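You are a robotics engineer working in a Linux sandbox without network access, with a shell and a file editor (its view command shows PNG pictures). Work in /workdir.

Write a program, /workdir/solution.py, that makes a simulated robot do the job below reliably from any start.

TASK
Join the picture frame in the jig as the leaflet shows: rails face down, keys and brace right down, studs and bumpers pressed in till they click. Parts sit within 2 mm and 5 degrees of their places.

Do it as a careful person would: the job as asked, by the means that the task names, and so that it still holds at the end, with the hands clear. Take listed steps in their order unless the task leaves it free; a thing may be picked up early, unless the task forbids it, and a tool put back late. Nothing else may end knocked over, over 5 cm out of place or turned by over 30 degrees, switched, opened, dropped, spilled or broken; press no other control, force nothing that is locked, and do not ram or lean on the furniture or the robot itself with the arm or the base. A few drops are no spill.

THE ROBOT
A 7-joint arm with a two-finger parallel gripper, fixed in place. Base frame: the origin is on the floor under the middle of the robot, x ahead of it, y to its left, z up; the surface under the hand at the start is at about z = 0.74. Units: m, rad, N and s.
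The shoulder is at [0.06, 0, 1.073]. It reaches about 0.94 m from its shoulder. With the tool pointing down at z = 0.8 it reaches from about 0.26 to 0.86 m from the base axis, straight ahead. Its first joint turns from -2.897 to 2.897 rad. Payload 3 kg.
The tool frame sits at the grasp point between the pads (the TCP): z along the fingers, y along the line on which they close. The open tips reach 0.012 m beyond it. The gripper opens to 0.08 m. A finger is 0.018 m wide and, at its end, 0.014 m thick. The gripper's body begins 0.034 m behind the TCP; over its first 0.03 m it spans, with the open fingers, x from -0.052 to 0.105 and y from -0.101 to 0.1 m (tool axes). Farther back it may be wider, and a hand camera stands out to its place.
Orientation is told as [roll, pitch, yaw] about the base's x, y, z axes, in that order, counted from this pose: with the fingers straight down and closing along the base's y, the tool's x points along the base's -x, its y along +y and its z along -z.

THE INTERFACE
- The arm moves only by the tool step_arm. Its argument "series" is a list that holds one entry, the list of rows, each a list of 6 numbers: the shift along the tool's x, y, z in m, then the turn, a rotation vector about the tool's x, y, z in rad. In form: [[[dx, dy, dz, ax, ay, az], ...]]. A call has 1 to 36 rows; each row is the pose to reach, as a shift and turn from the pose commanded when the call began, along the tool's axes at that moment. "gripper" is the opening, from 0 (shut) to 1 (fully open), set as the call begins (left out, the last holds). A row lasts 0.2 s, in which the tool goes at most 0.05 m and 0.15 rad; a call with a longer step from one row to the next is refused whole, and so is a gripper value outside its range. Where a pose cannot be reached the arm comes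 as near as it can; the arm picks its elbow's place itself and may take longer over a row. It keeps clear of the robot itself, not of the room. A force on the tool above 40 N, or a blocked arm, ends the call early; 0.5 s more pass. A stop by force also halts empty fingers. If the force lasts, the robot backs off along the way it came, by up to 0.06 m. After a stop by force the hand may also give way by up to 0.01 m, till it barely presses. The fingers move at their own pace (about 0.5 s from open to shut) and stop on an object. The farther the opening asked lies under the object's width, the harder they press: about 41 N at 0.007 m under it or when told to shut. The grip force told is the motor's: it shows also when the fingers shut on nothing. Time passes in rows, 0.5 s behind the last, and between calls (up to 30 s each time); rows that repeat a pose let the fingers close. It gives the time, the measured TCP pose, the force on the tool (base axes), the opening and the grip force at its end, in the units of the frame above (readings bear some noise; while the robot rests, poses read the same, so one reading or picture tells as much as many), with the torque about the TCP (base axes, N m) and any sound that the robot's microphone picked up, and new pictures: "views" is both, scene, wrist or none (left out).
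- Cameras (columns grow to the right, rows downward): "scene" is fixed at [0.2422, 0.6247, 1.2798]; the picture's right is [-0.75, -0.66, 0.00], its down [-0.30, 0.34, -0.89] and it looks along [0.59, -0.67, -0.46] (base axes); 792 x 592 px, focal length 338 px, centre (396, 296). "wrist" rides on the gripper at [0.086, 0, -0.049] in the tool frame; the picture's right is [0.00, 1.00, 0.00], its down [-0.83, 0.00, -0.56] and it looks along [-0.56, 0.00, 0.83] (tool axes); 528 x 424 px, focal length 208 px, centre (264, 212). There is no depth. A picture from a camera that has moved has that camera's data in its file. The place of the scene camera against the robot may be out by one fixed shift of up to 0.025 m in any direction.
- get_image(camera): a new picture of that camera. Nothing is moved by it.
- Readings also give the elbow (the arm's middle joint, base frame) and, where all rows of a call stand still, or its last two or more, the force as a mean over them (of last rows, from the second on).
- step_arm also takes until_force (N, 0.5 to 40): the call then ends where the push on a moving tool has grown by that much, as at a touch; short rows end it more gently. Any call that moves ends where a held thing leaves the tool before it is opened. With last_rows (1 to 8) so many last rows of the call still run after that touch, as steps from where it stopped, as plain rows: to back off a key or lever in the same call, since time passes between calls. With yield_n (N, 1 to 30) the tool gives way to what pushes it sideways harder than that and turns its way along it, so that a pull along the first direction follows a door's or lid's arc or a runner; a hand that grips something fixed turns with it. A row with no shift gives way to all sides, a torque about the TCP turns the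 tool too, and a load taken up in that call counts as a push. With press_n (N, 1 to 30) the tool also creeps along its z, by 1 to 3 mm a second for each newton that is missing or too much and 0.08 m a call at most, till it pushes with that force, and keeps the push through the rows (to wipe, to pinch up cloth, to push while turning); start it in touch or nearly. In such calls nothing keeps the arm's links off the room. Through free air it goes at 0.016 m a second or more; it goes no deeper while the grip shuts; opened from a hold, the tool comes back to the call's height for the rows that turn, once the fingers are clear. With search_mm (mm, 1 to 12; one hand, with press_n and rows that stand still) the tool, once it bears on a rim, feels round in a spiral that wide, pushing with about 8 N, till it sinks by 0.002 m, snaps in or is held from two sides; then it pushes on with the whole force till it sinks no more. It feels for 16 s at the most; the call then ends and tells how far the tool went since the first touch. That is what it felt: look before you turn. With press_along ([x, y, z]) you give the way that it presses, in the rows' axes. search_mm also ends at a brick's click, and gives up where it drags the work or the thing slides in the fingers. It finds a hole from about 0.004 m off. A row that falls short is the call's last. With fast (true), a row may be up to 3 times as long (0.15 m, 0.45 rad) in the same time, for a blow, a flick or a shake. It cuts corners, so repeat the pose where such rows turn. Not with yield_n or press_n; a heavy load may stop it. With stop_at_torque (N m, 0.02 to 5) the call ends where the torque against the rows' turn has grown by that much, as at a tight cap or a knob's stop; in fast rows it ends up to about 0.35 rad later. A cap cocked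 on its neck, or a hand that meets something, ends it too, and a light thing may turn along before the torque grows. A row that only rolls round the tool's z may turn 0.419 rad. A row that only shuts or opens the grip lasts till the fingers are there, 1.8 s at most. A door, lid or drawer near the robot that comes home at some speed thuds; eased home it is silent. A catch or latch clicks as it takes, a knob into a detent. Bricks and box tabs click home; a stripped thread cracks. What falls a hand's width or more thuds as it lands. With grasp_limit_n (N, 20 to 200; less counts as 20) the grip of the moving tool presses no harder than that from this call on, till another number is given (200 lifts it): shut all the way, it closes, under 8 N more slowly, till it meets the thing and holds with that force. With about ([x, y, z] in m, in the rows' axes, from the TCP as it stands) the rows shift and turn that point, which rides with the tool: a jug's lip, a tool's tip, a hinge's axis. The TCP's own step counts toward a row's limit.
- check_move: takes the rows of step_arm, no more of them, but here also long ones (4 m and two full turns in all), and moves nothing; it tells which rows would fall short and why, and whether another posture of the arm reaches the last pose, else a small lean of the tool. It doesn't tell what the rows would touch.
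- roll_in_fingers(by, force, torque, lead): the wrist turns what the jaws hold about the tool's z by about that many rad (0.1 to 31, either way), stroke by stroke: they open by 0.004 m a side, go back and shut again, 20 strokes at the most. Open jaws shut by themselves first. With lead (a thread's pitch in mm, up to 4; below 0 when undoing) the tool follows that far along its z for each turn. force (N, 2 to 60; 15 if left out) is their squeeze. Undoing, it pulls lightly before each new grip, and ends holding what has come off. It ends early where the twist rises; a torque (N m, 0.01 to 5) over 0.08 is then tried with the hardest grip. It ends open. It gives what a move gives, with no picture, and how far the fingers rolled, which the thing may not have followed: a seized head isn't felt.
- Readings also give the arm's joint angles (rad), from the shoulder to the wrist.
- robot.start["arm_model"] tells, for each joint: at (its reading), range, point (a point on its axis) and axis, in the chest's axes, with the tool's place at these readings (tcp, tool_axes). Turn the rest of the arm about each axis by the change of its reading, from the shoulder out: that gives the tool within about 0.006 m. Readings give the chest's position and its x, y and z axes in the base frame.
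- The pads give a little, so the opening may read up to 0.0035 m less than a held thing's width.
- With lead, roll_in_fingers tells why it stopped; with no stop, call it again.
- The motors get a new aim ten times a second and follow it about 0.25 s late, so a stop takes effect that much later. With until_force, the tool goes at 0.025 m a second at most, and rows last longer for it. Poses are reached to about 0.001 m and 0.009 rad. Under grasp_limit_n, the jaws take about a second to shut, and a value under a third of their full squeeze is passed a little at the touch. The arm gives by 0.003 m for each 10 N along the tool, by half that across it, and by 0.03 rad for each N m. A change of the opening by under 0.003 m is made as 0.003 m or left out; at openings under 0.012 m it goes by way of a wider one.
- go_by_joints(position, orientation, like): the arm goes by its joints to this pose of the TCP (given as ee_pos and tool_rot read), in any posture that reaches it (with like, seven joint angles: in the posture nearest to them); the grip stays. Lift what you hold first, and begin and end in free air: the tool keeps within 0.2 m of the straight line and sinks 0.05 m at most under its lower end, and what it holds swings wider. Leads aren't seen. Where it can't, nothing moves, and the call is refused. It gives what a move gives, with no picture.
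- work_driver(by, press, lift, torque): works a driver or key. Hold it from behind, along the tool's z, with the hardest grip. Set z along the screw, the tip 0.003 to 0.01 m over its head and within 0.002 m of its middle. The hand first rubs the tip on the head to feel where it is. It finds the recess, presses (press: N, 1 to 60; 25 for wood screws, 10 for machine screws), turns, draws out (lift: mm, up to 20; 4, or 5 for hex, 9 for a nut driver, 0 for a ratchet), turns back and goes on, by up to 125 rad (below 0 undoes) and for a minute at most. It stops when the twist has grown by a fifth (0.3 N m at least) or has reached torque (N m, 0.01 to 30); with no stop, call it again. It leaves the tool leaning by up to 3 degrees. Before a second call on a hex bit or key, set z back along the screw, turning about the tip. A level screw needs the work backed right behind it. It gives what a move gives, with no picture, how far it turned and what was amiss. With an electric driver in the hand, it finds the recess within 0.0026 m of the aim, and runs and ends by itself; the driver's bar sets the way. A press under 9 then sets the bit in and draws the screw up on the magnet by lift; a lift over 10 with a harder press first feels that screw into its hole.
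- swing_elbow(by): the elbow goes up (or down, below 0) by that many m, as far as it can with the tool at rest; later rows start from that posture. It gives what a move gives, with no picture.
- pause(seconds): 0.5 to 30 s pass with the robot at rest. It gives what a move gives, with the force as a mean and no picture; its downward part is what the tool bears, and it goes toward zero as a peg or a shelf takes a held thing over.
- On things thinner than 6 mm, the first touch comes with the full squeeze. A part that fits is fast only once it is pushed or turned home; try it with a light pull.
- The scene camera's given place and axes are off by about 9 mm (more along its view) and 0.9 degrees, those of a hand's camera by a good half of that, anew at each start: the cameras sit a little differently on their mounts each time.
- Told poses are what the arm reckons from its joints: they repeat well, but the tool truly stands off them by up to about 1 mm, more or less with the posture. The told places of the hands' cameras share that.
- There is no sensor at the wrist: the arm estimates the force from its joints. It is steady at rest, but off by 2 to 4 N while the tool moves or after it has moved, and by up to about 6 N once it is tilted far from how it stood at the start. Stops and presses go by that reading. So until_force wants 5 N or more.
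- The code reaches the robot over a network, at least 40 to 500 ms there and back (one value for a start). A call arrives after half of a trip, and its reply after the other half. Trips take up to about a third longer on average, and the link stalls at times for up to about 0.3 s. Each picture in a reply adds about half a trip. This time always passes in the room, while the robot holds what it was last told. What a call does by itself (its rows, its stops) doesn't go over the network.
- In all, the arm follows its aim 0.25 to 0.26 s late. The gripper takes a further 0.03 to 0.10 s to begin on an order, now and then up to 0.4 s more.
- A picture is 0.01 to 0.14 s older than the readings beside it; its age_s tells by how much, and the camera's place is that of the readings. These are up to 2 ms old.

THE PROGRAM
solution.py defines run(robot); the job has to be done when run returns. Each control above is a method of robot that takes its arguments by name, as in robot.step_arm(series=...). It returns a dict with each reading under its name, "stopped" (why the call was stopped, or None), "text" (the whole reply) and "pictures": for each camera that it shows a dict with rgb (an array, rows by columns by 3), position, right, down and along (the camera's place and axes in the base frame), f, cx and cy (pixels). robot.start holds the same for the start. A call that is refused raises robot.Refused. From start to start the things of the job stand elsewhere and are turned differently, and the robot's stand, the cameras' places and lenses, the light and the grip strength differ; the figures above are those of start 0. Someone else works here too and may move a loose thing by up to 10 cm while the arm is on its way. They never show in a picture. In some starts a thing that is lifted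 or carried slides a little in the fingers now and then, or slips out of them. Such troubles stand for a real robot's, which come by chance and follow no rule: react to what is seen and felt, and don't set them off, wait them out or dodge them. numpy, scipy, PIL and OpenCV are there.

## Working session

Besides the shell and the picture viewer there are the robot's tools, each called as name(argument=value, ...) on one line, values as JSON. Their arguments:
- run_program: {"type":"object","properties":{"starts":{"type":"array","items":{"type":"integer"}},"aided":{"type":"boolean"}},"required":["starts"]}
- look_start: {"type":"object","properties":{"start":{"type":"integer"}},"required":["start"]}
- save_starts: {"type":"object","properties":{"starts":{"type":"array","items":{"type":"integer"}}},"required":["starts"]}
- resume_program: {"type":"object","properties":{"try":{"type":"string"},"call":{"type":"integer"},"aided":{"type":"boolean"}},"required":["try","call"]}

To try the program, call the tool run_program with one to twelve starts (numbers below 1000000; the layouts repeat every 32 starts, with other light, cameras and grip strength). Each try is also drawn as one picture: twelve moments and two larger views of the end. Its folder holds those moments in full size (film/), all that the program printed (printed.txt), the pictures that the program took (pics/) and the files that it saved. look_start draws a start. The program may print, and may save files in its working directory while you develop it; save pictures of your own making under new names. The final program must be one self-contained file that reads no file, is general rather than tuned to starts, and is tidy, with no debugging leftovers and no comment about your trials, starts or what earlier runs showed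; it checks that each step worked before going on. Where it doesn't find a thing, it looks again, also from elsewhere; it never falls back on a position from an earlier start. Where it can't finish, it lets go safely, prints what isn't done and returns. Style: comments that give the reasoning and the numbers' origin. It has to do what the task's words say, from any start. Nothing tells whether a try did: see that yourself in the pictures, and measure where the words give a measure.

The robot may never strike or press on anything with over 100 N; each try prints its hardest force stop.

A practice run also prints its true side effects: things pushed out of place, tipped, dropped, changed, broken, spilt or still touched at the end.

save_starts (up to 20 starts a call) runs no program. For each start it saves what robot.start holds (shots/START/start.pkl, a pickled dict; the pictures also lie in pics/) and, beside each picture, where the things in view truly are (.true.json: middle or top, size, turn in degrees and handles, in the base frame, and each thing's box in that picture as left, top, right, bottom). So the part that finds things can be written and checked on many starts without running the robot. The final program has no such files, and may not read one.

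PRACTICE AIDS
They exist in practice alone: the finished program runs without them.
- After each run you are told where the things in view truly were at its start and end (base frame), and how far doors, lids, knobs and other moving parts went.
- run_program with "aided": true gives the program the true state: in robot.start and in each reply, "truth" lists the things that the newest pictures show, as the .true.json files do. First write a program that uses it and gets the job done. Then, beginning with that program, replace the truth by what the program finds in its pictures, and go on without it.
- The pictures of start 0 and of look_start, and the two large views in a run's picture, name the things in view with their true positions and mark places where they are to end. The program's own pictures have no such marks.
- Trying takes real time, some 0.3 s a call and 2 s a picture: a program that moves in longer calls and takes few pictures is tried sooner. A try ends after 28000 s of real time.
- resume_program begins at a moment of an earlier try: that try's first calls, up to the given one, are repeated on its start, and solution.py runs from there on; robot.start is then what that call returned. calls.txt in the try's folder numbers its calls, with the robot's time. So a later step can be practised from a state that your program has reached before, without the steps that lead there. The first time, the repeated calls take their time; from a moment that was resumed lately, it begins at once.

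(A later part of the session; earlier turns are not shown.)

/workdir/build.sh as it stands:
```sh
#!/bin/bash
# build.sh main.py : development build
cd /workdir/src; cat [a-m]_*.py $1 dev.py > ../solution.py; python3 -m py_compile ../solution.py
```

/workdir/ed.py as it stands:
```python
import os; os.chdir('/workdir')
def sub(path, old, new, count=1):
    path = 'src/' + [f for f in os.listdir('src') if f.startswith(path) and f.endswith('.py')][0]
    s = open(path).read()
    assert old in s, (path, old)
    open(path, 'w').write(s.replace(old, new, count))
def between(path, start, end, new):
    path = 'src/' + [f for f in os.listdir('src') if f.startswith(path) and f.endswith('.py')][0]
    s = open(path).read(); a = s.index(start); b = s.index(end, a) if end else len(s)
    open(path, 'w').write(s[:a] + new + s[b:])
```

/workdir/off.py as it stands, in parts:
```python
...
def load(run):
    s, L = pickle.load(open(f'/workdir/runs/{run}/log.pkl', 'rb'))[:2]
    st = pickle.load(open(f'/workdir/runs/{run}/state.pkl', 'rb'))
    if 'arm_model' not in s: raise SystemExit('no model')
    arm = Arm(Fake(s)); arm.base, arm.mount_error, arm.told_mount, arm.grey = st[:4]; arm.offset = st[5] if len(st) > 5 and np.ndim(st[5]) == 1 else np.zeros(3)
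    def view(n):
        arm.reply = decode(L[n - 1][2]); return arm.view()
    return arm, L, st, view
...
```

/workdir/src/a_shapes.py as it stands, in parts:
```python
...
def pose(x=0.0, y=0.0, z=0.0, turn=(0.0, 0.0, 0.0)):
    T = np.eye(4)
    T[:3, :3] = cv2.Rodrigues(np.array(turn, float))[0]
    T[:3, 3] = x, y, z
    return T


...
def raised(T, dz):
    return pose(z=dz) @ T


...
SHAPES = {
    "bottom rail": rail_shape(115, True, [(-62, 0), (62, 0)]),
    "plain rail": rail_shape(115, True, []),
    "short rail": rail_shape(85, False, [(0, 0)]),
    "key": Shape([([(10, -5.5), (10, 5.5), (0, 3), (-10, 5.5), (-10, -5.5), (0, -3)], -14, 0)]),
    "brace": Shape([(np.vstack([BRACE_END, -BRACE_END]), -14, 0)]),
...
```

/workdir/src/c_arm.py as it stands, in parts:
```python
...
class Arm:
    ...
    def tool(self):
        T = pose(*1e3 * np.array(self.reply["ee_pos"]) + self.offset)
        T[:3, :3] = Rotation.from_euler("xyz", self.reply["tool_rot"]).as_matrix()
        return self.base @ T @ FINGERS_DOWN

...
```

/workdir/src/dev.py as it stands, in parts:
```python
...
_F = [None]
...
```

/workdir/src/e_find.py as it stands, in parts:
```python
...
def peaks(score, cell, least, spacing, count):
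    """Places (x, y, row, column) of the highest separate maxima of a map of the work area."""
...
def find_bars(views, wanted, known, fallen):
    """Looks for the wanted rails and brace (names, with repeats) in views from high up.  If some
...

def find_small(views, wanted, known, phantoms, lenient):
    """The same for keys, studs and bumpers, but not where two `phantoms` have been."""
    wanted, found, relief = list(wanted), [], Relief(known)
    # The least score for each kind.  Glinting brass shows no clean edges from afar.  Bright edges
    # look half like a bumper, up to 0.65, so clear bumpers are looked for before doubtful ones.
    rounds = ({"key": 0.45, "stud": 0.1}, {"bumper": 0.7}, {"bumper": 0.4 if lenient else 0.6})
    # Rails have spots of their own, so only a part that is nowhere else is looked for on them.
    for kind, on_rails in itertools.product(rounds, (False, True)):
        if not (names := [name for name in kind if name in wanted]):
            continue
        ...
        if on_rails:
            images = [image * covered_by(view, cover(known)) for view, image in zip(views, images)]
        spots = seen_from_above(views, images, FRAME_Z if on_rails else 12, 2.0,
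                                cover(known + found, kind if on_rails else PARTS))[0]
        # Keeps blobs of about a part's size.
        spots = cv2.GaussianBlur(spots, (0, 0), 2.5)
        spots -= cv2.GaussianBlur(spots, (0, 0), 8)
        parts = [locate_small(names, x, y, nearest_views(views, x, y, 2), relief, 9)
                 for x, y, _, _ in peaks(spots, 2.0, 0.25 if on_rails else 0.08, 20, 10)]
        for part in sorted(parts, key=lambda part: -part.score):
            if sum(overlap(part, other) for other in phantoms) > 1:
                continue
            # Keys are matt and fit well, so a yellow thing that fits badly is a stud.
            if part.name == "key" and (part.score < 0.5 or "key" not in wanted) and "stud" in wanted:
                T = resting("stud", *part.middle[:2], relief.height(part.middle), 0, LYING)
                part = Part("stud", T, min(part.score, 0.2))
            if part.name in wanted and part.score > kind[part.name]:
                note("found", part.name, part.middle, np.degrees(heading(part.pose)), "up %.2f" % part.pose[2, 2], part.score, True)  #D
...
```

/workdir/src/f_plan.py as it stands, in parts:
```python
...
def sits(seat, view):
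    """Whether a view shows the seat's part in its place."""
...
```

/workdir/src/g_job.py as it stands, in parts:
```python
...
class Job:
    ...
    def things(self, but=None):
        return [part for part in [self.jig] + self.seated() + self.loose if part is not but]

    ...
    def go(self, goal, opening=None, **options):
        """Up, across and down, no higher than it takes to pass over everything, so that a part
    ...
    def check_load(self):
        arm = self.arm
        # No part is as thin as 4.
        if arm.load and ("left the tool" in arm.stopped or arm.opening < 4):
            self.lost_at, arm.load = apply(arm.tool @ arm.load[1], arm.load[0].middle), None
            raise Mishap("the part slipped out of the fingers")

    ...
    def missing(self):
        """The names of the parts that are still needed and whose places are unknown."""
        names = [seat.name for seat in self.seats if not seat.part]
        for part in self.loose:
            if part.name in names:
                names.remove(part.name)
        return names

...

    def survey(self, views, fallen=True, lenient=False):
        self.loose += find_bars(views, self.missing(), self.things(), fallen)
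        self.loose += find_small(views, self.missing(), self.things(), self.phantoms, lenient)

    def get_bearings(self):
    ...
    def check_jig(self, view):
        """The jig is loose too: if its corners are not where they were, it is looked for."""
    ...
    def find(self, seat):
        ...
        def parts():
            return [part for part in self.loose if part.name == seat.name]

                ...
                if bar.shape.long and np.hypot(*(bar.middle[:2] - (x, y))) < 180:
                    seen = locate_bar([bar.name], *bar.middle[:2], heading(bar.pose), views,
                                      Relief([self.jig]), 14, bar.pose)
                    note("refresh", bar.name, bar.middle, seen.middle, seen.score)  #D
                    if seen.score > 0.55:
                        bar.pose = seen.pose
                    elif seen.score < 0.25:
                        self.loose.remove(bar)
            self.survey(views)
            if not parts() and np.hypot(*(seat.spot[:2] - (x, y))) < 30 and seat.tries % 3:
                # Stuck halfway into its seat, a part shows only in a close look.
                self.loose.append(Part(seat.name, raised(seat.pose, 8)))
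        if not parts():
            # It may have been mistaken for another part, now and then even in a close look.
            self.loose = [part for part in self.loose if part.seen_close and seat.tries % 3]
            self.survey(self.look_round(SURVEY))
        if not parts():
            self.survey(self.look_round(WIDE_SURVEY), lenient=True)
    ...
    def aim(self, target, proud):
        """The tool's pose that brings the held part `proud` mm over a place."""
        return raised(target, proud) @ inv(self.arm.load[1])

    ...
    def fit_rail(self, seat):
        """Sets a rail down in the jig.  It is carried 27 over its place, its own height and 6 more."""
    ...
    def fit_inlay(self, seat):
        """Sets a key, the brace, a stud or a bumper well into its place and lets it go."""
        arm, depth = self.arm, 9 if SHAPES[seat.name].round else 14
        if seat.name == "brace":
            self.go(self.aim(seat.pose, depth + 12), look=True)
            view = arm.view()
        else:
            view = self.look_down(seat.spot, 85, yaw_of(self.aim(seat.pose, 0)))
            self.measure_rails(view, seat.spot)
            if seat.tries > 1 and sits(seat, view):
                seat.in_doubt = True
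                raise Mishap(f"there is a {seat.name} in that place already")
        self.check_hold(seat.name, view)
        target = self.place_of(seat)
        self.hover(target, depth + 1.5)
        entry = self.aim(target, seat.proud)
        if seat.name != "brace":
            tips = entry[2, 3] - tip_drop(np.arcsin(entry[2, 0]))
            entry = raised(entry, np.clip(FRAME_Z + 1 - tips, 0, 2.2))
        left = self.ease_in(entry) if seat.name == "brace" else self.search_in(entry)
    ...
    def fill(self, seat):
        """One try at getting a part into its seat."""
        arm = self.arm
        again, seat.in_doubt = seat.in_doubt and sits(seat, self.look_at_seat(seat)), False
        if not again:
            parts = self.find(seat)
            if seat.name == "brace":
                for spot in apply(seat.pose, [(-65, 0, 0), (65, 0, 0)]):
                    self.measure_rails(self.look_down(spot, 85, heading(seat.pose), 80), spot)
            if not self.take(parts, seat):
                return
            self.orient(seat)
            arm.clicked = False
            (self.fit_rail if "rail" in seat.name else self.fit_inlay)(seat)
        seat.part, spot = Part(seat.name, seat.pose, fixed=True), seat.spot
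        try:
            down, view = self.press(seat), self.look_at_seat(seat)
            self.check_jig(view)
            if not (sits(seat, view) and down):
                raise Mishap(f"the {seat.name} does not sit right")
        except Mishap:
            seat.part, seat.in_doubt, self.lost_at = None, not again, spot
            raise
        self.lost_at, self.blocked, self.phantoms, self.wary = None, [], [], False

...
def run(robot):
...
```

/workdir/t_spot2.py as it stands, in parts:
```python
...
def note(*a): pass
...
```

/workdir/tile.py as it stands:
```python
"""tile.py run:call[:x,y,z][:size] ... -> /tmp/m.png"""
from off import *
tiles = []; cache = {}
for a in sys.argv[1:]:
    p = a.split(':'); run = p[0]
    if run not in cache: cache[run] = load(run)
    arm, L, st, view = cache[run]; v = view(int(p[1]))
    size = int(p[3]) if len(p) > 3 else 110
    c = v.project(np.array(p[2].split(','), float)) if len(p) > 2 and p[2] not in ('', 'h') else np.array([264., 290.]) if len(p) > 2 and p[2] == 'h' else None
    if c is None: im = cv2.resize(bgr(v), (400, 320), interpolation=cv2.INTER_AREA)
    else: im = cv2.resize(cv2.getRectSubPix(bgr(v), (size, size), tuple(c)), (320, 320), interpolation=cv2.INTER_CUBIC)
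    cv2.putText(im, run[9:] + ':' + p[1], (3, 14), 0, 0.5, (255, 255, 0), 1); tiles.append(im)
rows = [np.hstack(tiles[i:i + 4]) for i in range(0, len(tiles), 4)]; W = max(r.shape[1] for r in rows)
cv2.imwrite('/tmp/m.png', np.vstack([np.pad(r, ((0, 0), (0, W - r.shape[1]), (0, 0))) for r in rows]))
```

View /workdir/runs/050_start202/film.png

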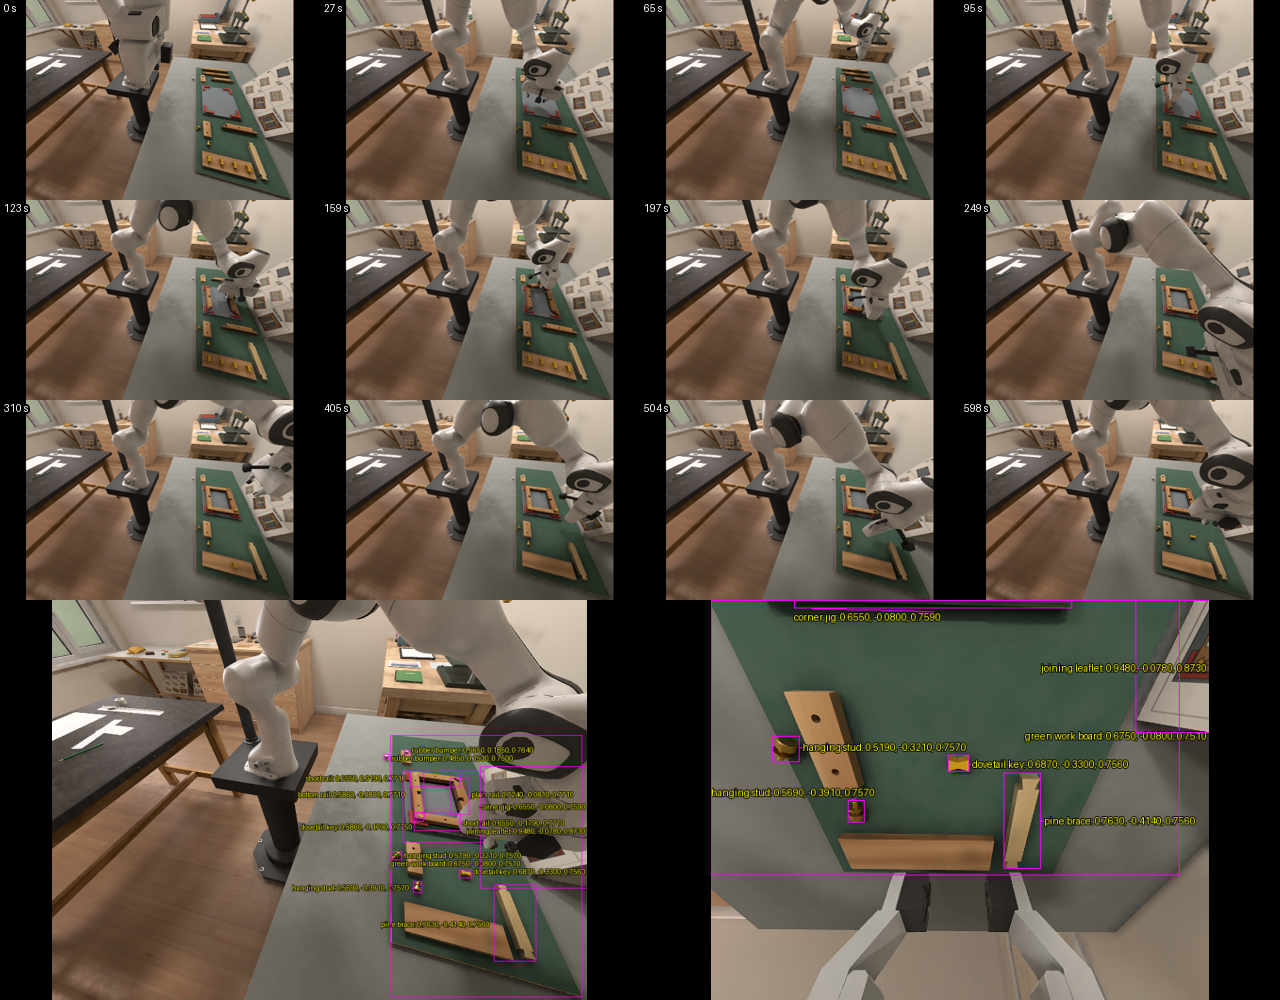

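```bash
cd /workdir && sed -n '340,460p' runs/050_start202/notes.txt | grep -v "  fit \|  jig\|  rail" | cut -c1-175; python3 tile.py 050_start202:153:99,68,33:60 050_start202:159:99,68,33:60 050_start202:162:99,68,33:60 050_start202:249:99,68,33:60 050_start202:272:99,68,33:60
```

```text
#138   held [0.57 0.67 0.68] 0
#138 in hand key 1.00 [0. 0. 0.] [0. 0. 0.] [TRUE [ 0.8 -0.  -0. ] tilt 20 vs 20]
#138   place [-0.71 -0.4 ] [ 0.01 -0.8 ]
#139   run 3 [95.01 69.22 63.77] -> [94.91 69.19 64.09] [-0.60 -1.30 -1.10] 18.70 {}  []
#140   run 2 [94.91 69.19 64.09] -> [95.01 69.19 64.09] [-0.70 -1.20 -1.20] 30.80 {'gripper': 0.38375000000000004}  []
#140 DROPPED key [95.01 69.19 64.09]
#141   run 1 [95.01 69.19 89.09] -> [94.57 68.88 88.39] [-0.50 0.30 -0.90] 30.80 {}  []
#142   run 2 [94.57 68.88 88.39] -> [95.07 69.48 88.89] [-0.20 -0.20 -1.10] 0.00 {'gripper': 0.0}  []
#142 MISHAP the part slipped out of the fingers 
#142 Trying again: the part slipped out of the fingers.
#142 checkpoint
#143   run 23 [ 95.07   0.   150.  ] -> [ 94.83   0.26 149.97] [-1.30 -0.60 0.70] 0.00 {}  []
#144   run 6 [ 95.26  56.95 209.55] -> [ 95.23  56.64 209.48] [-1.10 0.50 0.00] 80.00 {'gripper': 1.0}  []
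#145   run 4 [113.71 105.43 209.55] -> [113.53 105.41 209.93] [0.20 0.50 -0.50] 80.00 {'gripper': 1.0}  []
#145 found key [ 239.68 -135.11    5.49] 134.73 up -0.00 0.65 True
#145 hold key direct [ 0.  -0.   5.5] yaw 39.13 tilt 0.00 open 34.00 cost 0.86
#146   run 11 [366.48  51.09  79.09] -> [366.05  51.56  78.76] [-0.40 1.10 0.60] 80.00 {'gripper': 1.0}  []
#146 relocate key [384.83   4.8   19.1 ] -> key [385.34   4.47  19.26] 0.22 up 1.000 0.78
#146 hold key direct [ 0.  -0.   5.5] yaw 38.10 tilt 0.00 open 34.00 cost 0.85
#147   run 4 [385.34   4.47  61.77] -> [385.29   4.53  62.38] [-0.40 1.30 -0.30] 80.00 {}  []
#147 relocate key [385.34   4.47  19.26] -> key [385.15   4.38  19.53] 179.84 up 1.000 0.85
#147 hold key direct [0.   0.   5.51] yaw 37.72 tilt 0.00 open 34.00 cost 0.85
#148   run 1 [385.29   4.53  62.38] -> [385.29   4.53  62.28] [-0.50 1.30 -0.40] 33.90 {'gripper': 0.42506002164725204}  []
#149   run 2 [385.15   4.38  47.09] -> [385.52   4.63  47.28] [-1.60 0.90 -0.20] 33.90 {}  []
#150   run 7 [385.15   4.38  32.03] -> [385.14   4.24  31.78] [-0.90 0.50 0.30] 33.90 {'until_force': 8}  []
#151   run 4 [385.14   4.24  31.78] -> [385.04   4.24  31.68] [-0.90 0.50 0.40] 19.10 {'gripper': 0.0}  []
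#151 grip 19.10 20.00 32.60 [ 0.15  0.11  0.35 -0.    0.    0.  ]
#152   run 5 [385.04   4.24  43.68] -> [385.42   4.63  43.38] [-0.70 1.20 -0.40] 19.10 {}  []
#152   held [0.84 0.85 0.85] 0
#152 in hand key 1.00 [-0.  0.  0.] [-0. -0.  0.] [TRUE [ 0.8 -0.1 -0.1] tilt 0 vs 0]
#153   run 11 [150.48 119.1   75.99] -> [150.59 118.87  76.2 ] [-0.70 1.30 0.10] 19.10 {}  []
#153 SEATED key [0. 0. 0.] 1.00
#153 MISHAP there is a key in that place already 
#153 Trying again: there is a key in that place already.
#153 checkpoint
#153 lay down key True [200.    79.83  19.47] 22.62 0.00
#154   run 8 [200.    79.83  31.47] -> [200.19  80.49  32.98] [-0.50 1.40 0.50] 19.10 {}  []
#155   run 10 [200.    79.83  19.17] -> [199.61  80.    18.97] [-1.00 0.80 2.40] 19.10 {'until_force': 6}  []
#156   run 4 [199.61  80.    18.97] -> [199.71  79.7   17.87] [-0.80 -0.30 -0.10] 33.10 {'gripper': 0.41374999999999995}  []
#157   run 3 [199.71  79.7   42.87] -> [199.17  78.79  43.37] [-1.50 0.10 0.00] 33.10 {}  []
#158   run 2 [199.17  78.79  80.  ] -> [199.8   78.98  79.27] [-0.50 0.30 -0.90] 33.10 {}  []
#159   run 6 [ 99.97 140.83  90.99] -> [ 99.3  140.97  91.12] [-1.60 1.00 -0.20] 80.00 {'gripper': 1.0}  []
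#159 SEATED key [0. 0. 0.] 1.00
#160   run 3 [99. 69. 64.] -> [99.21 68.68 64.19] [-0.20 0.80 0.20] 0.00 {'gripper': 0.0}  []
#161   run 15 [99. 69. 42.] -> [99.02 69.08 58.99] [0.10 1.00 1.50] 0.00 {'until_force': 6} stopped in row 7: the force on the tool changed by []
#161 touch 13.99
#162   run 5 [ 99.97 140.83  90.99] -> [ 99.9  140.57  90.82] [-0.40 0.60 0.90] 80.00 {'gripper': 1.0}  []
#162 SEATED key [0. 0. 0.] 1.00
#162 MISHAP the key does not sit right 
#162 Trying again: the key does not sit right.
#162 checkpoint
#163   run 8 [-54.03   6.83 140.99] -> [-54.24   7.05 140.51] [0.00 1.20 -0.50] 80.00 {'gripper': 1.0}  []
#164   run 6 [ 55.97   6.83 140.99] -> [ 56.26   7.04 141.2 ] [-0.20 0.70 0.40] 80.00 {'gripper': 1.0}  []
#164 SEATED bottom rail [-0.13  0.12  0.04] [-0.   -0.    0.03] 0.91
#164 SEATED plain rail [ 0.24 -0.71  0.03] [-0.    0.    0.08] 0.82
#164 SEATED short rail [ 0.25 -0.48  0.  ] [-0.   -0.    0.12] 0.98
#164 SEATED short rail [ 0.12 -0.63  0.04] [-0.   -0.   -0.04] 0.82
#164 SEATED key [0. 0. 0.] 1.00
#164 SEATED key [0. 0. 0.] 1.00
#165   run 5 [ 99.97  56.95 209.55] -> [ 99.63  57.03 208.89] [-1.20 1.50 0.00] 80.00 {'gripper': 1.0}  []
#166   run 4 [117.72 103.88 209.55] -> [117.82 103.7  209.24] [0.00 0.60 1.80] 80.00 {'gripper': 1.0}  []
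#166 found key [199.33  80.38   7.08] -0.01 up 1.00 0.84 True
#166 hold key direct [-0.  -0.   5.5] yaw 22.54 tilt 0.00 open 34.00 cost 0.81
#167   run 7 [195.65 139.84  67.08] -> [195.44 139.19  67.48] [-0.70 1.20 -0.10] 80.00 {'gripper': 1.0}  []
#167 relocate key [199.33  80.38   7.08] -> key [199.78  79.92   7.34] 0.30 up 1.000 0.72
#167 hold key direct [-0.  -0.   5.5] yaw 22.90 tilt 0.00 open 34.00 cost 0.81
#168   run 4 [199.78  79.92  49.84] -> [199.96  80.29  50.08] [-0.30 0.60 0.20] 80.00 {}  []
#168 relocate key [199.78  79.92   7.34] -> key [199.67  79.9    7.17] 0.42 up 1.000 0.74
#168 hold key direct [-0.  -0.   5.5] yaw 23.01 tilt 0.00 open 34.00 cost 0.82
#169   run 1 [199.96  80.29  50.08] -> [199.76  80.39  49.97] [-0.30 0.60 0.20] 34.30 {'gripper': 0.4250173621126958}  []
#170   run 2 [199.67  79.9   35.07] -> [199.68  80.29  35.17] [-1.10 0.30 0.10] 34.30 {}  []
#171   run 7 [199.67  79.9   19.67] -> [199.91  80.3   19.88] [-0.90 0.90 0.00] 34.30 {'until_force': 8}  []
#172   run 4 [199.91  80.3   19.88] -> [200.01  79.4   19.88] [0.10 1.20 1.00] 18.70 {'gripper': 0.0}  []
#172 grip 18.70 20.00 32.90 [ 0.51 -0.33 -0.2  -0.   -0.    0.  ]
#173   run 5 [200.01  79.4   31.88] -> [199.89  79.69  31.57] [-0.30 0.60 -0.80] 18.70 {}  []
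#173   held [0.35 0.83 0.84] 1
#173 in hand key 1.00 [0.01 0.01 0.69] [-0.   1.3  0. ] [TRUE [ 0.8 -0.8 -0.1] tilt 0 vs 0]
#174   run 10 [150.48 119.1   75.99] -> [150.19 118.88  75.6 ] [-0.60 1.00 0.30] 18.70 {}  []
#174 SEATED key [0. 0. 0.] 1.00
#174 MISHAP there is a key in that place already 
#174 Trying again: there is a key in that place already.
#174 checkpoint
#174 lay down key True [200.56  30.01  20.73] 114.26 -1.15
#175   run 20 [200.56  30.01  32.73] -> [199.79  30.29  34.26] [-0.60 1.00 0.40] 18.70 {}  []
#176   run 10 [200.56  30.01  20.43] -> [201.21  29.99  20.06] [-0.80 0.70 3.10] 18.70 {'until_force': 6}  []
#177   run 4 [201.21  29.99  20.06] -> [200.91  29.49  19.36] [-1.00 0.40 0.60] 32.80 {'gripper': 0.40875000000000006}  []
#178   run 3 [200.91  29.49  44.36] -> [201.57  29.59  44.16] [-1.10 1.00 0.00] 32.80 {}  []
#179   run 1 [201.57  29.59  80.  ] -> [200.71  29.38  79.96] [-0.40 0.10 0.10] 32.80 {}  []
#180   run 16 [200.71   0.   150.  ] -> [200.43   0.36 150.05] [-0.70 1.10 -0.70] 32.80 {}  []
#181   run 8 [ 99.97 140.83  90.99] -> [ 99.6  140.07  90.82] [-0.60 1.40 0.50] 80.00 {'gripper': 1.0}  []
#181 SEATED key [0. 0. 0.] 1.00
#182   run 3 [99. 69. 64.] -> [99.31 68.88 64.6 ] [-0.70 1.20 0.30] 0.00 {'gripper': 0.0}  []
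#183   run 16 [99. 69. 42.] -> [99.22 68.88 59.19] [-1.20 1.90 0.90] 0.00 {'until_force': 6} stopped in row 7: the force on the tool changed by []
#183 touch 14.19
#184   run 5 [ 99.97 140.83  90.99] -> [ 99.6  141.07  90.32] [-0.10 1.70 0.60] 80.00 {'gripper': 1.0}  []
#184 SEATED key [0. 0. 0.] 1.00
#184 MISHAP the key does not sit right 
#184 Trying again: the key does not sit right.
#184 checkpoint
#185   run 7 [ 99.97  56.95 209.55] -> [100.53  57.23 209.79] [-0.20 0.70 0.60] 80.00 {'gripper': 1.0}  []
#186   run 4 [117.72 103.88 209.55] -> [118.22 103.7  208.84] [0.60 1.40 -0.30] 80.00 {'gripper': 1.0}  []
#186 found key [201.36  30.81   7.08] 92.85 up 1.00 0.75 True
#186 hold key direct [-0.   -0.    5.51] yaw -62.86 tilt 0.00 open 34.01 cost 1.01
```

View /tmp/m.png

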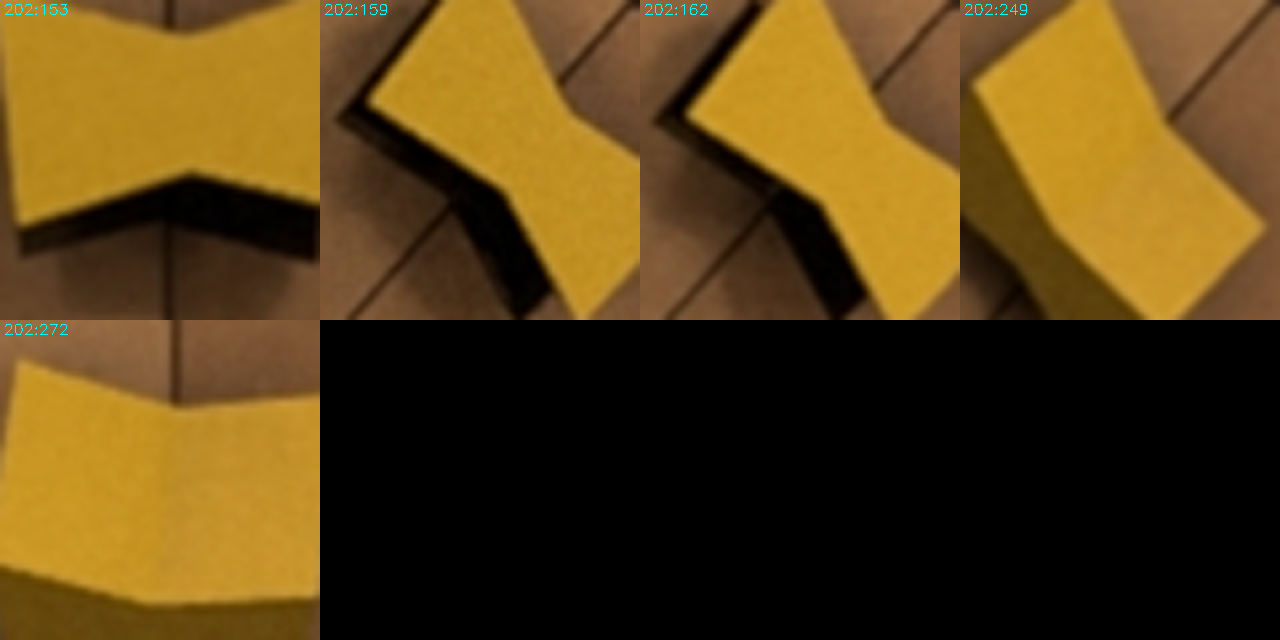

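```bash
cd /workdir && sed -n '276,362p' src/g_job.py; grep -n "^def sits" -A32 src/d_jig.py; grep -n "^class Seat" -A40 src/*.py | cut -d- -f3- | head -60
```

```text
            raise Mishap(f"there is no room or reach for taking the {part.name}")

    def take(self, parts, seat):
        """Picks up one of some parts, or sets one free.  Returns whether the hand now holds a
        part that can go straight to the seat."""
        arm = self.arm
        for part in parts:
            if hold := self.choose_hold(part, seat)[0]:
                break
        else:
            part = parts[seat.tries % len(parts)]
        top = np.r_[part.middle[:2], apply(part.pose, part.shape.vertices)[:, 2].max()]
        # Long parts are seen from higher up and from over their end, to get them in whole.
        yaw, long = yaw_of(hold.tool) if hold else arm.bearing(top), part.shape.long
        back = (part.shape.high[0] - 22) * long * np.array([np.cos(yaw), np.sin(yaw), 0])
        views = [self.look_down(top - back, 150 if long else 95, yaw, 80)]
        self.relocate(part, views, 8)
        hold, direct = self.choose_hold(part, seat)
        # The last look is from right over the hold.  A pin that points at the camera hardly shows,
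        # so if that look says that the part is another way up, one more has to bear it out.
        while hold and len(views) < 4:
            upright = part.pose[2, 2]
            self.go(raised(hold.tool, 30), look=True)
            views.append(arm.view())
            self.relocate(part, views, 3)
            hold, direct = self.choose_hold(part, seat)
            if not part.shape.round or abs(part.pose[2, 2] - upright) < 0.3:
                break
        if hold is None:
            self.drag_free(part)
            return False
        self.grip(part, hold, top[2])
        self.taken_for = seat
        arm.move(raised(arm.tool, 12), step=6, look=direct)
        self.check_load()
        if direct:
            self.check_hold(part.name, arm.view())
        return direct

    def grip(self, part, hold, top):
        """Comes down round a part whose highest point is at `top`, and closes on it."""
        arm = self.arm
        above = raised(hold.tool, top + 6 + tip_drop(0.6) - hold.tool[2, 3])
        arm.move(arm.tool, opening=hold.opening)
        self.go(above, rest=1)
        if self.feel(hold.tool, 8, 2.5) > 2.5:
            self.blocked.append(hold.tool)
            arm.move(above)
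            raise Mishap(f"the fingers met something beside the {part.name}")
        arm.move(arm.tool, opening=0, rest=3)
        note("grip", arm.opening, hold.width, arm.reply["gripper_force"], twist(inv(hold.tool) @ arm.tool))  #D
        # The pads give, so the opening may read up to 3.5 under the part's width.
        if not (-4.5 < arm.opening - hold.width < 2 if hold.sure else 9 < arm.opening < hold.width + 2):
            self.let_go(hold.opening)
            raise Mishap(f"the fingers missed the {part.name}")
        # Closing has centred and squared the part; the rest follows from the hand's true pose.
        off = twist(inv(arm.tool) @ hold.tool) * (1, 0, 1, 0, 1, 0)
        arm.load, self.taken_at = (part.shape, untwist(off) @ hold.held), arm.tool
        self.loose.remove(part)

    def let_go(self, opening):
        """Opens just so far, as the neighbours are close, and draws the fingers up."""
        arm = self.arm
        arm.load = None
        arm.move(arm.tool, opening=opening, rest=3)
        arm.move(raised(arm.tool, 25), step=10)

    def check_hold(self, name, view):
        """Sees whether the held part has slid between the pads, and if so where it is now."""
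        shape, held = self.arm.load
        T = locate_held(name, held, view)
        change = twist(pose(z=-5) @ T @ inv(held) @ pose(z=5))  #D
        note("in hand", name, 1.0, change[:3], np.degrees(change[3:]), true_hold(self.arm, name))  #D
        self.arm.load = shape, T

    def lay_down(self):
        """Lays the held part on free board, so that it can be taken afresh."""
        arm, held, seat = self.arm, self.arm.load[1], self.taken_for
        stop = Planner(arm, self.things()).rest_stop(seat.name, held, arm.opening, seat, arm.tool[:2, 3])
        tool, laid = stop or (self.taken_at, self.taken_at @ held)
        note("lay down", seat.name, stop is not None, tool[:3, 3], np.degrees(arm.wrist_yaw(tool)), np.degrees(np.arcsin(tool[2, 0])))  #D
        self.go(raised(tool, 12))
        self.feel(raised(tool, -0.3), 6, 1.5)
        self.let_go(arm.opening + (14 if stop else 6))
        self.loose.append(Part(seat.name, laid))

    # ------------------------------------------------------------ fitting
src/f_plan.py:5:class Seat:
    """Where a part belongs.  It is let go `proud` mm above that, and then pressed home."""

    def __init__(self, name, T, proud):
        self.name, self.pose, self.proud = name, T, proud
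        self.part, self.tries = None, 0
        self.in_doubt = False       # a part was let go here, but not found to sit right

    @property
    def entry(self):
        return raised(self.pose, self.proud)

    @property
    def spot(self):
        return np.r_[self.pose[:2, 3], FRAME_Z]


def all_seats():
    """The seats in the leaflet's order; the rail with two holes lies toward the reader.

    The frame measures 230 x 170, and the middles of the rails' backs lie 13.5 inside that.
    A stud stands 16 over the frame and a bumper 11.6.  Keys are let go with 8 still out, as the
    fingers hold their top 6.5.
    """
    return ([Seat("bottom rail", flat(0, -71.5, FRAME_Z, 0), 6),
             Seat("plain rail", flat(0, 71.5, FRAME_Z, PI), 6)]
            + [Seat("short rail", flat(101.5 * side, 0, FRAME_Z, side * PI / 2), 6) for side in (-1, 1)]
            + [Seat("key", flat(99 * x, 69 * y, FRAME_Z, -x * y * PI / 4), 8) for x, y in CORNER_SIGNS]
            + [Seat("brace", flat(0, 0, FRAME_Z, PI / 2), 2)]
            + [Seat("stud", flat(101.5 * side, 0, FRAME_Z + 16, 0), 4) for side in (-1, 1)]
            + [Seat("bumper", flat(62 * side, -71.5, FRAME_Z + 11.6, 0), 4) for side in (-1, 1)])


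def sits(seat, view):
    """Whether a view shows the seat's part in its place."""
    def shown(material, points):
        uv = view.project(apply(seat.pose, points) + shifts_within(3, 0.5)[:, None])
        u, v = np.int32(uv.clip(0, view.size - 1)).T
        return view.colour(material)[v, u].mean(0)

    shape = SHAPES[seat.name]
```

```bash
cd /workdir && sed -n '36,70p' src/f_plan.py; cat src/dev.py; grep -n "^#14[3-5] " runs/050_start202/notes.txt | cut -c1-150; python3 tile.py 050_start202:144:240,-135,5:120 050_start202:145:240,-135,5:120 050_start202:144:99,69,40:120 050_start202:145:99,69,40:120
```

```text
def sits(seat, view):
    """Whether a view shows the seat's part in its place."""
    def shown(material, points):
        uv = view.project(apply(seat.pose, points) + shifts_within(3, 0.5)[:, None])
        u, v = np.int32(uv.clip(0, view.size - 1)).T
        return view.colour(material)[v, u].mean(0)

    shape = SHAPES[seat.name]
    if seat.name == "key":
        # Only its top shows: yellow there, and not in the notches at its waist.
        score = np.max(shown("yellow", [(x, y, 0) for x in (-8, -5, 5, 8) for y in (-2.5, 2.5)])
                       - shown("yellow", [(x, y, 0) for x in (-2, 2) for y in (-6, 6)]))
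        note("SEATED", seat.name, np.zeros(3), score)  #D
        return score > 0.7
    if shape.long:
        # Its neighbours hide its sides, so it is told by the outline of its top.
        spread = (1.5, 1.5, 0.1, 1e-4, 1e-4, 0.01)
        T, score, _ = fit_edges(shape, seat.pose, [view], spread, (6, 3, 2, 1.5))
        score *= shown("wood", [(x, y, 0) for x in (-40, -25, 25, 40) for y in (-6, 6)]).max()
    else:
        part = best_fit([(seat.name, seat.pose)], [view], 3)
        T, score = part.pose, part.score
    off = twist(inv(seat.pose) @ T)
    note("SEATED", seat.name, off[:3], np.degrees(off[3:]), score)  #D
    return score > 0.35 and np.hypot(*off[:2]) < 3.5 and abs(off[5]) < 0.06


def symmetries(name):
    """The turns that leave a part looking the same."""
    if SHAPES[name].round:
        return [flat(0, 0, 0, k * PI / 12) for k in range(24)]
    if "rail" in name:
        return [np.eye(4)]


# ---- development harness
import pickle as _pickle, time as _time, traceback as _tb
STD = {'stopped','text','time_s','ee_pos','tool_rot','contact_force','ft_torque','grip_width','gripper_force','joint angles','elbow',"joints allow a turn about the tool's z of",'chest position','chest axes','pictures','truth','mean force'}
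_LOG = []
_F = [None]
def _fmt(a):
    if isinstance(a, np.ndarray): return np.array2string(a, precision=2, suppress_small=True, max_line_width=300, separator=' ')
    if isinstance(a, (float, np.floating)): return '%.2f' % a
    if isinstance(a, list): return '[' + ' '.join(_fmt(b) for b in a) + ']'
    return str(a)
def note(*a):
    s = '#%d ' % (len(_LOG) + _BASE[0]) + ' '.join(_fmt(x) for x in a)
    if _F[0]: _F[0].write(s + '\n'); _F[0].flush()
    else: print(s)
class _Rec:
    def __init__(s, r):
        s._r = r; s.start = {**(RESUME[2] if RESUME else {}), **{k: v for k, v in r.start.items() if k != 'pictures' or not RESUME}}; s.Refused = r.Refused
    def __getattr__(s, n):
        f = getattr(s._r, n)
        def g(**k):
            r = f(**k); d = dict(r)
            d['pictures'] = {c: {**p, 'rgb': cv2.imencode('.png', p['rgb'])[1]} for c, p in (r.get('pictures') or {}).items()}
            _LOG.append((n, k, d)); return r
        return g
def save_state(job):
    a = job.arm; _pickle.dump((a.base, a.mount_error, a.told_mount, a.grey, [], a.offset), open('state.pkl', 'wb'))
_CK = {}
def checkpoint(job):
    a = job.arm
    _CK[len(_LOG) + _BASE[0]] = _pickle.dumps(dict(arm={k: v for k, v in vars(a).items() if k not in ('robot', 'reply', 'load')},
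        load=a.load and (next(n for n, s in SHAPES.items() if s is a.load[0]), a.load[1]),
        loose=[(p.name, p.pose) for p in job.loose], seats=[s.part and s.part.pose for s in job.seats], lost_at=job.lost_at, jig=job.jig.pose, taken_for=job.taken_for and job.seats.index(job.taken_for), taken_at=job.taken_at))
    note('checkpoint')
_BASE = [0]
RESUME = None
def resumed(job):
    if not RESUME: return False
    d = _pickle.loads(RESUME[1]); vars(job.arm).update(d['arm']); _BASE[0] = RESUME[0]
    job.arm.load = d['load'] and (SHAPES[d['load'][0]], d['load'][1])
    job.loose = [Part(*p) for p in d['loose']]; job.lost_at, job.taken_at = d['lost_at'], d['taken_at']
    job.shift_jig(d['jig']); job.taken_for = None if d['taken_for'] is None else job.seats[d['taken_for']]
    for s, T in zip(job.seats, d['seats']): s.part = None if T is None else Part(s.name, T, fixed=True)
    return True
_NM = {'key': 'dovetail key', 'brace': 'pine brace', 'stud': 'hanging stud', 'bumper': 'rubber bumper'}
def true_hold(arm, name):
    out = []
    for t in arm.reply.get('truth', []):
        if t['name'] == _NM.get(name, name) and arm.reply.get('pictures'):
            T = arm.tool @ arm.load[1]
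            d = arm.tool[:3, :3].T @ (apply(arm.base, 1e3 * np.array(t['centre'])) - apply(T, arm.load[0].middle))
            if np.linalg.norm(d) < 25: out += ['TRUE', d.round(1), 'tilt', t['tilt'], 'vs', int(round(np.degrees(np.arccos(np.clip(T[2, 2], -1, 1)))))]
    return out
_run = run
def run(robot):
    _F[0] = open('notes.txt', 'w'); t = _time.process_time()
    try: _run(_Rec(robot))
    except Exception: note(_tb.format_exc()); print(_tb.format_exc()[-600:])
    finally:
        note('cpu', _time.process_time() - t)
        _pickle.dump((dict(robot.start), _LOG), open('log.pkl', 'wb')); _pickle.dump(_CK, open('ck.pkl', 'wb'))
351:#143   run 23 [ 95.07   0.   150.  ] -> [ 94.83   0.26 149.97] [-1.30 -0.60 0.70] 0.00 {}  []
352:#144   run 6 [ 95.26  56.95 209.55] -> [ 95.23  56.64 209.48] [-1.10 0.50 0.00] 80.00 {'gripper': 1.0}  []
353:#145   run 4 [113.71 105.43 209.55] -> [113.53 105.41 209.93] [0.20 0.50 -0.50] 80.00 {'gripper': 1.0}  []
354:#145   fit key 0.65 -0.0, key 0.38 -0.0, key 0.50 0.0, key 0.52 -0.0, key 0.56 -0.0, key 0.42 0.0,
355:#145   fit key -0.01 -0.0, key -0.05 0.0, key -0.00 -0.0, key 0.00 -0.0, key -0.14 1.0, key -0.06 -0.0,
356:#145 found key [ 239.68 -135.11    5.49] 134.73 up -0.00 0.65 True
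357:#145 hold key direct [ 0.  -0.   5.5] yaw 39.13 tilt 0.00 open 34.00 cost 0.86
```

View /tmp/m.png

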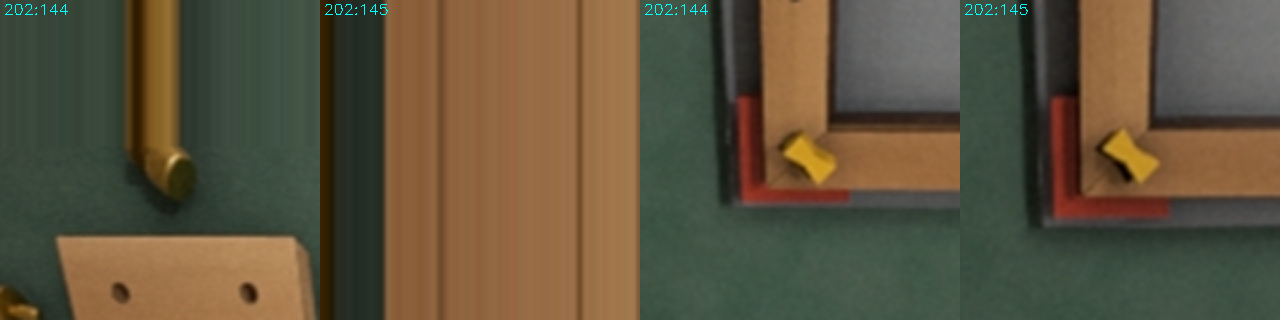

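```bash
cd /workdir && python3 - <<'EOF'
from ed import *
sub('e', '''def find_small(views, wanted, known, phantoms, lenient):
    """The same for keys, studs and bumpers, but not where two `phantoms` have been."""''',
'''def find_small(views, wanted, known, phantoms, lenient, near=None):
    """The same for keys, studs and bumpers, but not where two `phantoms` have been.  The search
    may be kept to within 100 of a place that they are `near`."""''')
sub('e', '''                 for x, y, _, _ in peaks(spots, 2.0, 0.25 if on_rails else 0.08, 20, 10)]''',
'''                 for x, y, _, _ in peaks(spots, 2.0, 0.25 if on_rails else 0.08, 20, 10)
                 if near is None or np.hypot(x - near[0], y - near[1]) < 100]''')
sub('g', '''    def survey(self, views, fallen=True, lenient=False):
        self.loose += find_bars(views, self.missing(), self.things(), fallen)
        self.loose += find_small(views, self.missing(), self.things(), self.phantoms, lenient)
''', '''    def survey(self, views, fallen=True, lenient=False, near=None):
        """Adds the missing parts that the views show.  A small one that got lost `near` some place is
        looked for there first, lest a look-alike farther off be taken for it."""
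        self.loose += find_bars(views, self.missing(), self.things(), fallen)
        for place in [near, None] if near else [None]:
            self.loose += find_small(views, self.missing(), self.things(), self.phantoms, lenient, place)
''')
sub('g', '''            self.survey(views)
            if not parts() and''', '''            self.survey(views, near=(x, y))
            if not parts() and''')
sub('g', '''            if seat.tries > 1 and sits(seat, view):
                seat.in_doubt = True
''', '''            if seat.tries > 1 and sits(seat, view):
''')
sub('g', '''            arm.clicked = False
            (self.fit_rail if "rail" in seat.name else self.fit_inlay)(seat)
''', '''            if "rail" in seat.name:
                self.fit_rail(seat)
            else:
                # Should it slip from now on, it may drop into its seat by itself.
                arm.clicked, seat.in_doubt = False, True
                self.fit_inlay(seat)
''')
sub('f', "# a part was let go here, but not found to sit right", "# a part may be in here, but has not been found to sit right")
EOF
cat > src/x_hoverdrop.py <<'EOF'

import random as _rnd
_R = _rnd.Random()
_hover = Job.hover
def hover(self, target, proud):
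    arm = self.arm
    name = next(n for n, s in SHAPES.items() if s is arm.load[0])
    if _R.random() < 0.3:
        r = _R.choice([0, 3, 10])
        if r: self.go(pose(_R.uniform(-r, r), _R.uniform(-r, r), _R.uniform(3, 14)) @ self.aim(target, proud))
        else: _hover(self, target, proud)
        arm.run([arm.tool] * 2, arm.opening + 12)
        note('DROPPED', name, r, arm.tool[:3, 3])
        arm.run([raised(arm.tool, 25)]); arm.run([arm.tool] * 2, 0)
        arm.reply = dict(arm.reply, stopped='the held thing left the tool')
        self.check_load()
    _hover(self, target, proud)
Job.hover = hover
import builtins as _b
def print(*a): (note if _F[0] else _b.print)(*a)
EOF
./build.sh x_hoverdrop.py; grep -n "def fill" -A36 src/g_job.py
```

```text
549:    def fill(self, seat):
550-        """One try at getting a part into its seat."""
551-        arm = self.arm
552-        again, seat.in_doubt = seat.in_doubt and sits(seat, self.look_at_seat(seat)), False
553-        if not again:
554-            parts = self.find(seat)
555-            if seat.name == "brace":
556-                for spot in apply(seat.pose, [(-65, 0, 0), (65, 0, 0)]):
557-                    self.measure_rails(self.look_down(spot, 85, heading(seat.pose), 80), spot)
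558-            if not self.take(parts, seat):
559-                return
560-            self.orient(seat)
561-            if "rail" in seat.name:
562-                self.fit_rail(seat)
563-            else:
564-                # Should it slip from now on, it may drop into its seat by itself.
565-                arm.clicked, seat.in_doubt = False, True
566-                self.fit_inlay(seat)
567-        seat.part, spot = Part(seat.name, seat.pose, fixed=True), seat.spot
568-        try:
569-            down, view = self.press(seat), self.look_at_seat(seat)
570-            self.check_jig(view)
571-            if not (sits(seat, view) and down):
572-                raise Mishap(f"the {seat.name} does not sit right")
573-        except Mishap:
574-            seat.part, seat.in_doubt, self.lost_at = None, not again, spot
575-            raise
576-        self.lost_at, self.blocked, self.phantoms, self.wary = None, [], [], False
577-
578-    def inspect(self):
579-        """Looks over the whole frame, and closely at what seems amiss.  A seat whose part has
580-        gone counts as empty again."""
581-        views = [self.look_down(apply(self.jig.pose, (x, -65, FRAME_Z)), 150,
582-                                heading(self.jig.pose) + PI / 2, 80) for x in (-55, 55)]
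583-        self.check_jig(views[1])
584-        for seat in self.seats:
585-            if seat.part and not sits(seat, views[int(apply(inv(self.jig.pose), seat.spot)[0] > 0)]):
```

```bash
cd /workdir && python3 - <<'EOF'
from ed import *
sub('g', '''        self.lost_at, self.blocked, self.phantoms, self.wary = None, [], [], False
''', '''        seat.in_doubt, self.lost_at, self.blocked, self.phantoms, self.wary = False, None, [], [], False
''')
EOF
./build.sh x_hoverdrop.py; grep -n '"stud"\|"bumper"' src/a_shapes.py; python3 - <<'EOF'
import glob,re,numpy as np
T={};P={}
for f in glob.glob('/workdir/runs/04*/notes.txt')+glob.glob('/workdir/runs/05*/notes.txt'):
    t=p=c=None
    for l in open(f):
        w=l.split()
        if len(w)>2 and w[1]=='touch': t=float(w[2]);p=None;c=None
        if len(w)>2 and w[1]=='pressed': p=float(w[3]); c=w[-1]
        if len(w)>2 and w[1]=='SEATED' and t is not None:
            T.setdefault(w[2],[]).append((t,np.nan if p is None else p,c=='True')); t=None
for k,v in T.items():
    v=np.array(v,float); print(k,len(v),'touch',np.percentile(v[:,0],[0,2,50,98,100]).round(1),'pressed',np.nanpercentile(v[:,1],[0,2,50,98,100]).round(1) if np.isfinite(v[:,1]).any() else None,'clicked',v[:,2].mean().round(2))
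    if k in('stud','bumper'): print([tuple(x) for x in v if not x[2]])
EOF
```

```text
193:    "stud": Shape([(circle(7.8), -7.8, 0), (circle(4.4), -13.3, -7.8), (circle(7.8), -16, -13.3),
195:    "bumper": Shape([(circle(9), -11.6, 0), (circle(2.8, 12), -20.6, -11.6)]),
199:MATERIAL = {"key": "yellow", "stud": "yellow", "bumper": "white"}
bottom 33 touch [-0.7 -0.7 -0.4 -0.1  0. ] pressed None clicked 0.0
plain 22 touch [-0.7 -0.7 -0.4 -0.   0. ] pressed None clicked 0.0
short 44 touch [-0.9 -0.7 -0.3  0.1  0.3] pressed [0.2 0.2 0.2 0.2 0.2] clicked 0.0
key 93 touch [-0.8 -0.8 -0.3 14.  14.2] pressed [10.2 10.2 10.2 10.2 10.2] clicked 0.01
brace 22 touch [-0.7 -0.7 -0.3 -0.1 -0.1] pressed None clicked 0.0
stud 29 touch [-2.6 -0.8  1.1  3.5  6. ] pressed [-0.9 -0.8 -0.4  0.3  0.5] clicked 0.97
[(np.float64(-2.57), np.float64(nan), np.float64(0.0))]
bumper 28 touch [1.  1.  1.4 3.6 5.6] pressed [-0.4 -0.4 -0.1  2.2  4.3] clicked 0.96
[(np.float64(5.57), np.float64(4.28), np.float64(0.0))]
```

```bash
cd /workdir && grep -n "clicked" src/c_arm.py; python3 - <<'EOF'
import glob,re,numpy as np
n=0;bad=[]
for f in sorted(glob.glob('/workdir/runs/0[2-5]*/notes.txt')):
    t=p=c=None
    L=open(f).read().split('\n')
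    for i,l in enumerate(L):
        w=l.split()
        if len(w)>2 and w[1]=='touch':
            try: t=float(w[2]);p=None;c=None
            except: pass
        if len(w)>3 and w[1]=='pressed':
            try: p=float(w[3]); c=w[-1]
            except: pass
        if len(w)>2 and w[1]=='SEATED' and t is not None:
            if w[2] in('stud','bumper'):
                n+=1
                if c!='True' and 'MISHAP' not in L[i+1]: bad.append((f.split('/')[-2],w[0],w[2],t,p,c))
            t=None
print(n,len(bad)); print(*bad,sep='\n')
EOF
```

```text
39:        self.clicked = False
155:        self.clicked |= any(word in str(self.reply.get("heard")) for word in ("snap", "click"))
302 1
('020_start67', '#252', 'stud', 0.26, None, None)
```

```bash
cd /workdir && python3 - <<'EOF'
from ed import *
sub('g', '''            self.check_jig(view)
            if not (sits(seat, view) and down):''', '''            self.check_jig(view)
            # A stud that has dropped across its hole is as high as one that is in, but doesn't click.
            if not (sits(seat, view) and down) or again and seat.name == "stud" and not arm.clicked:''')
EOF
./build.sh x_hoverdrop.py
```

```text
(no output)
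```

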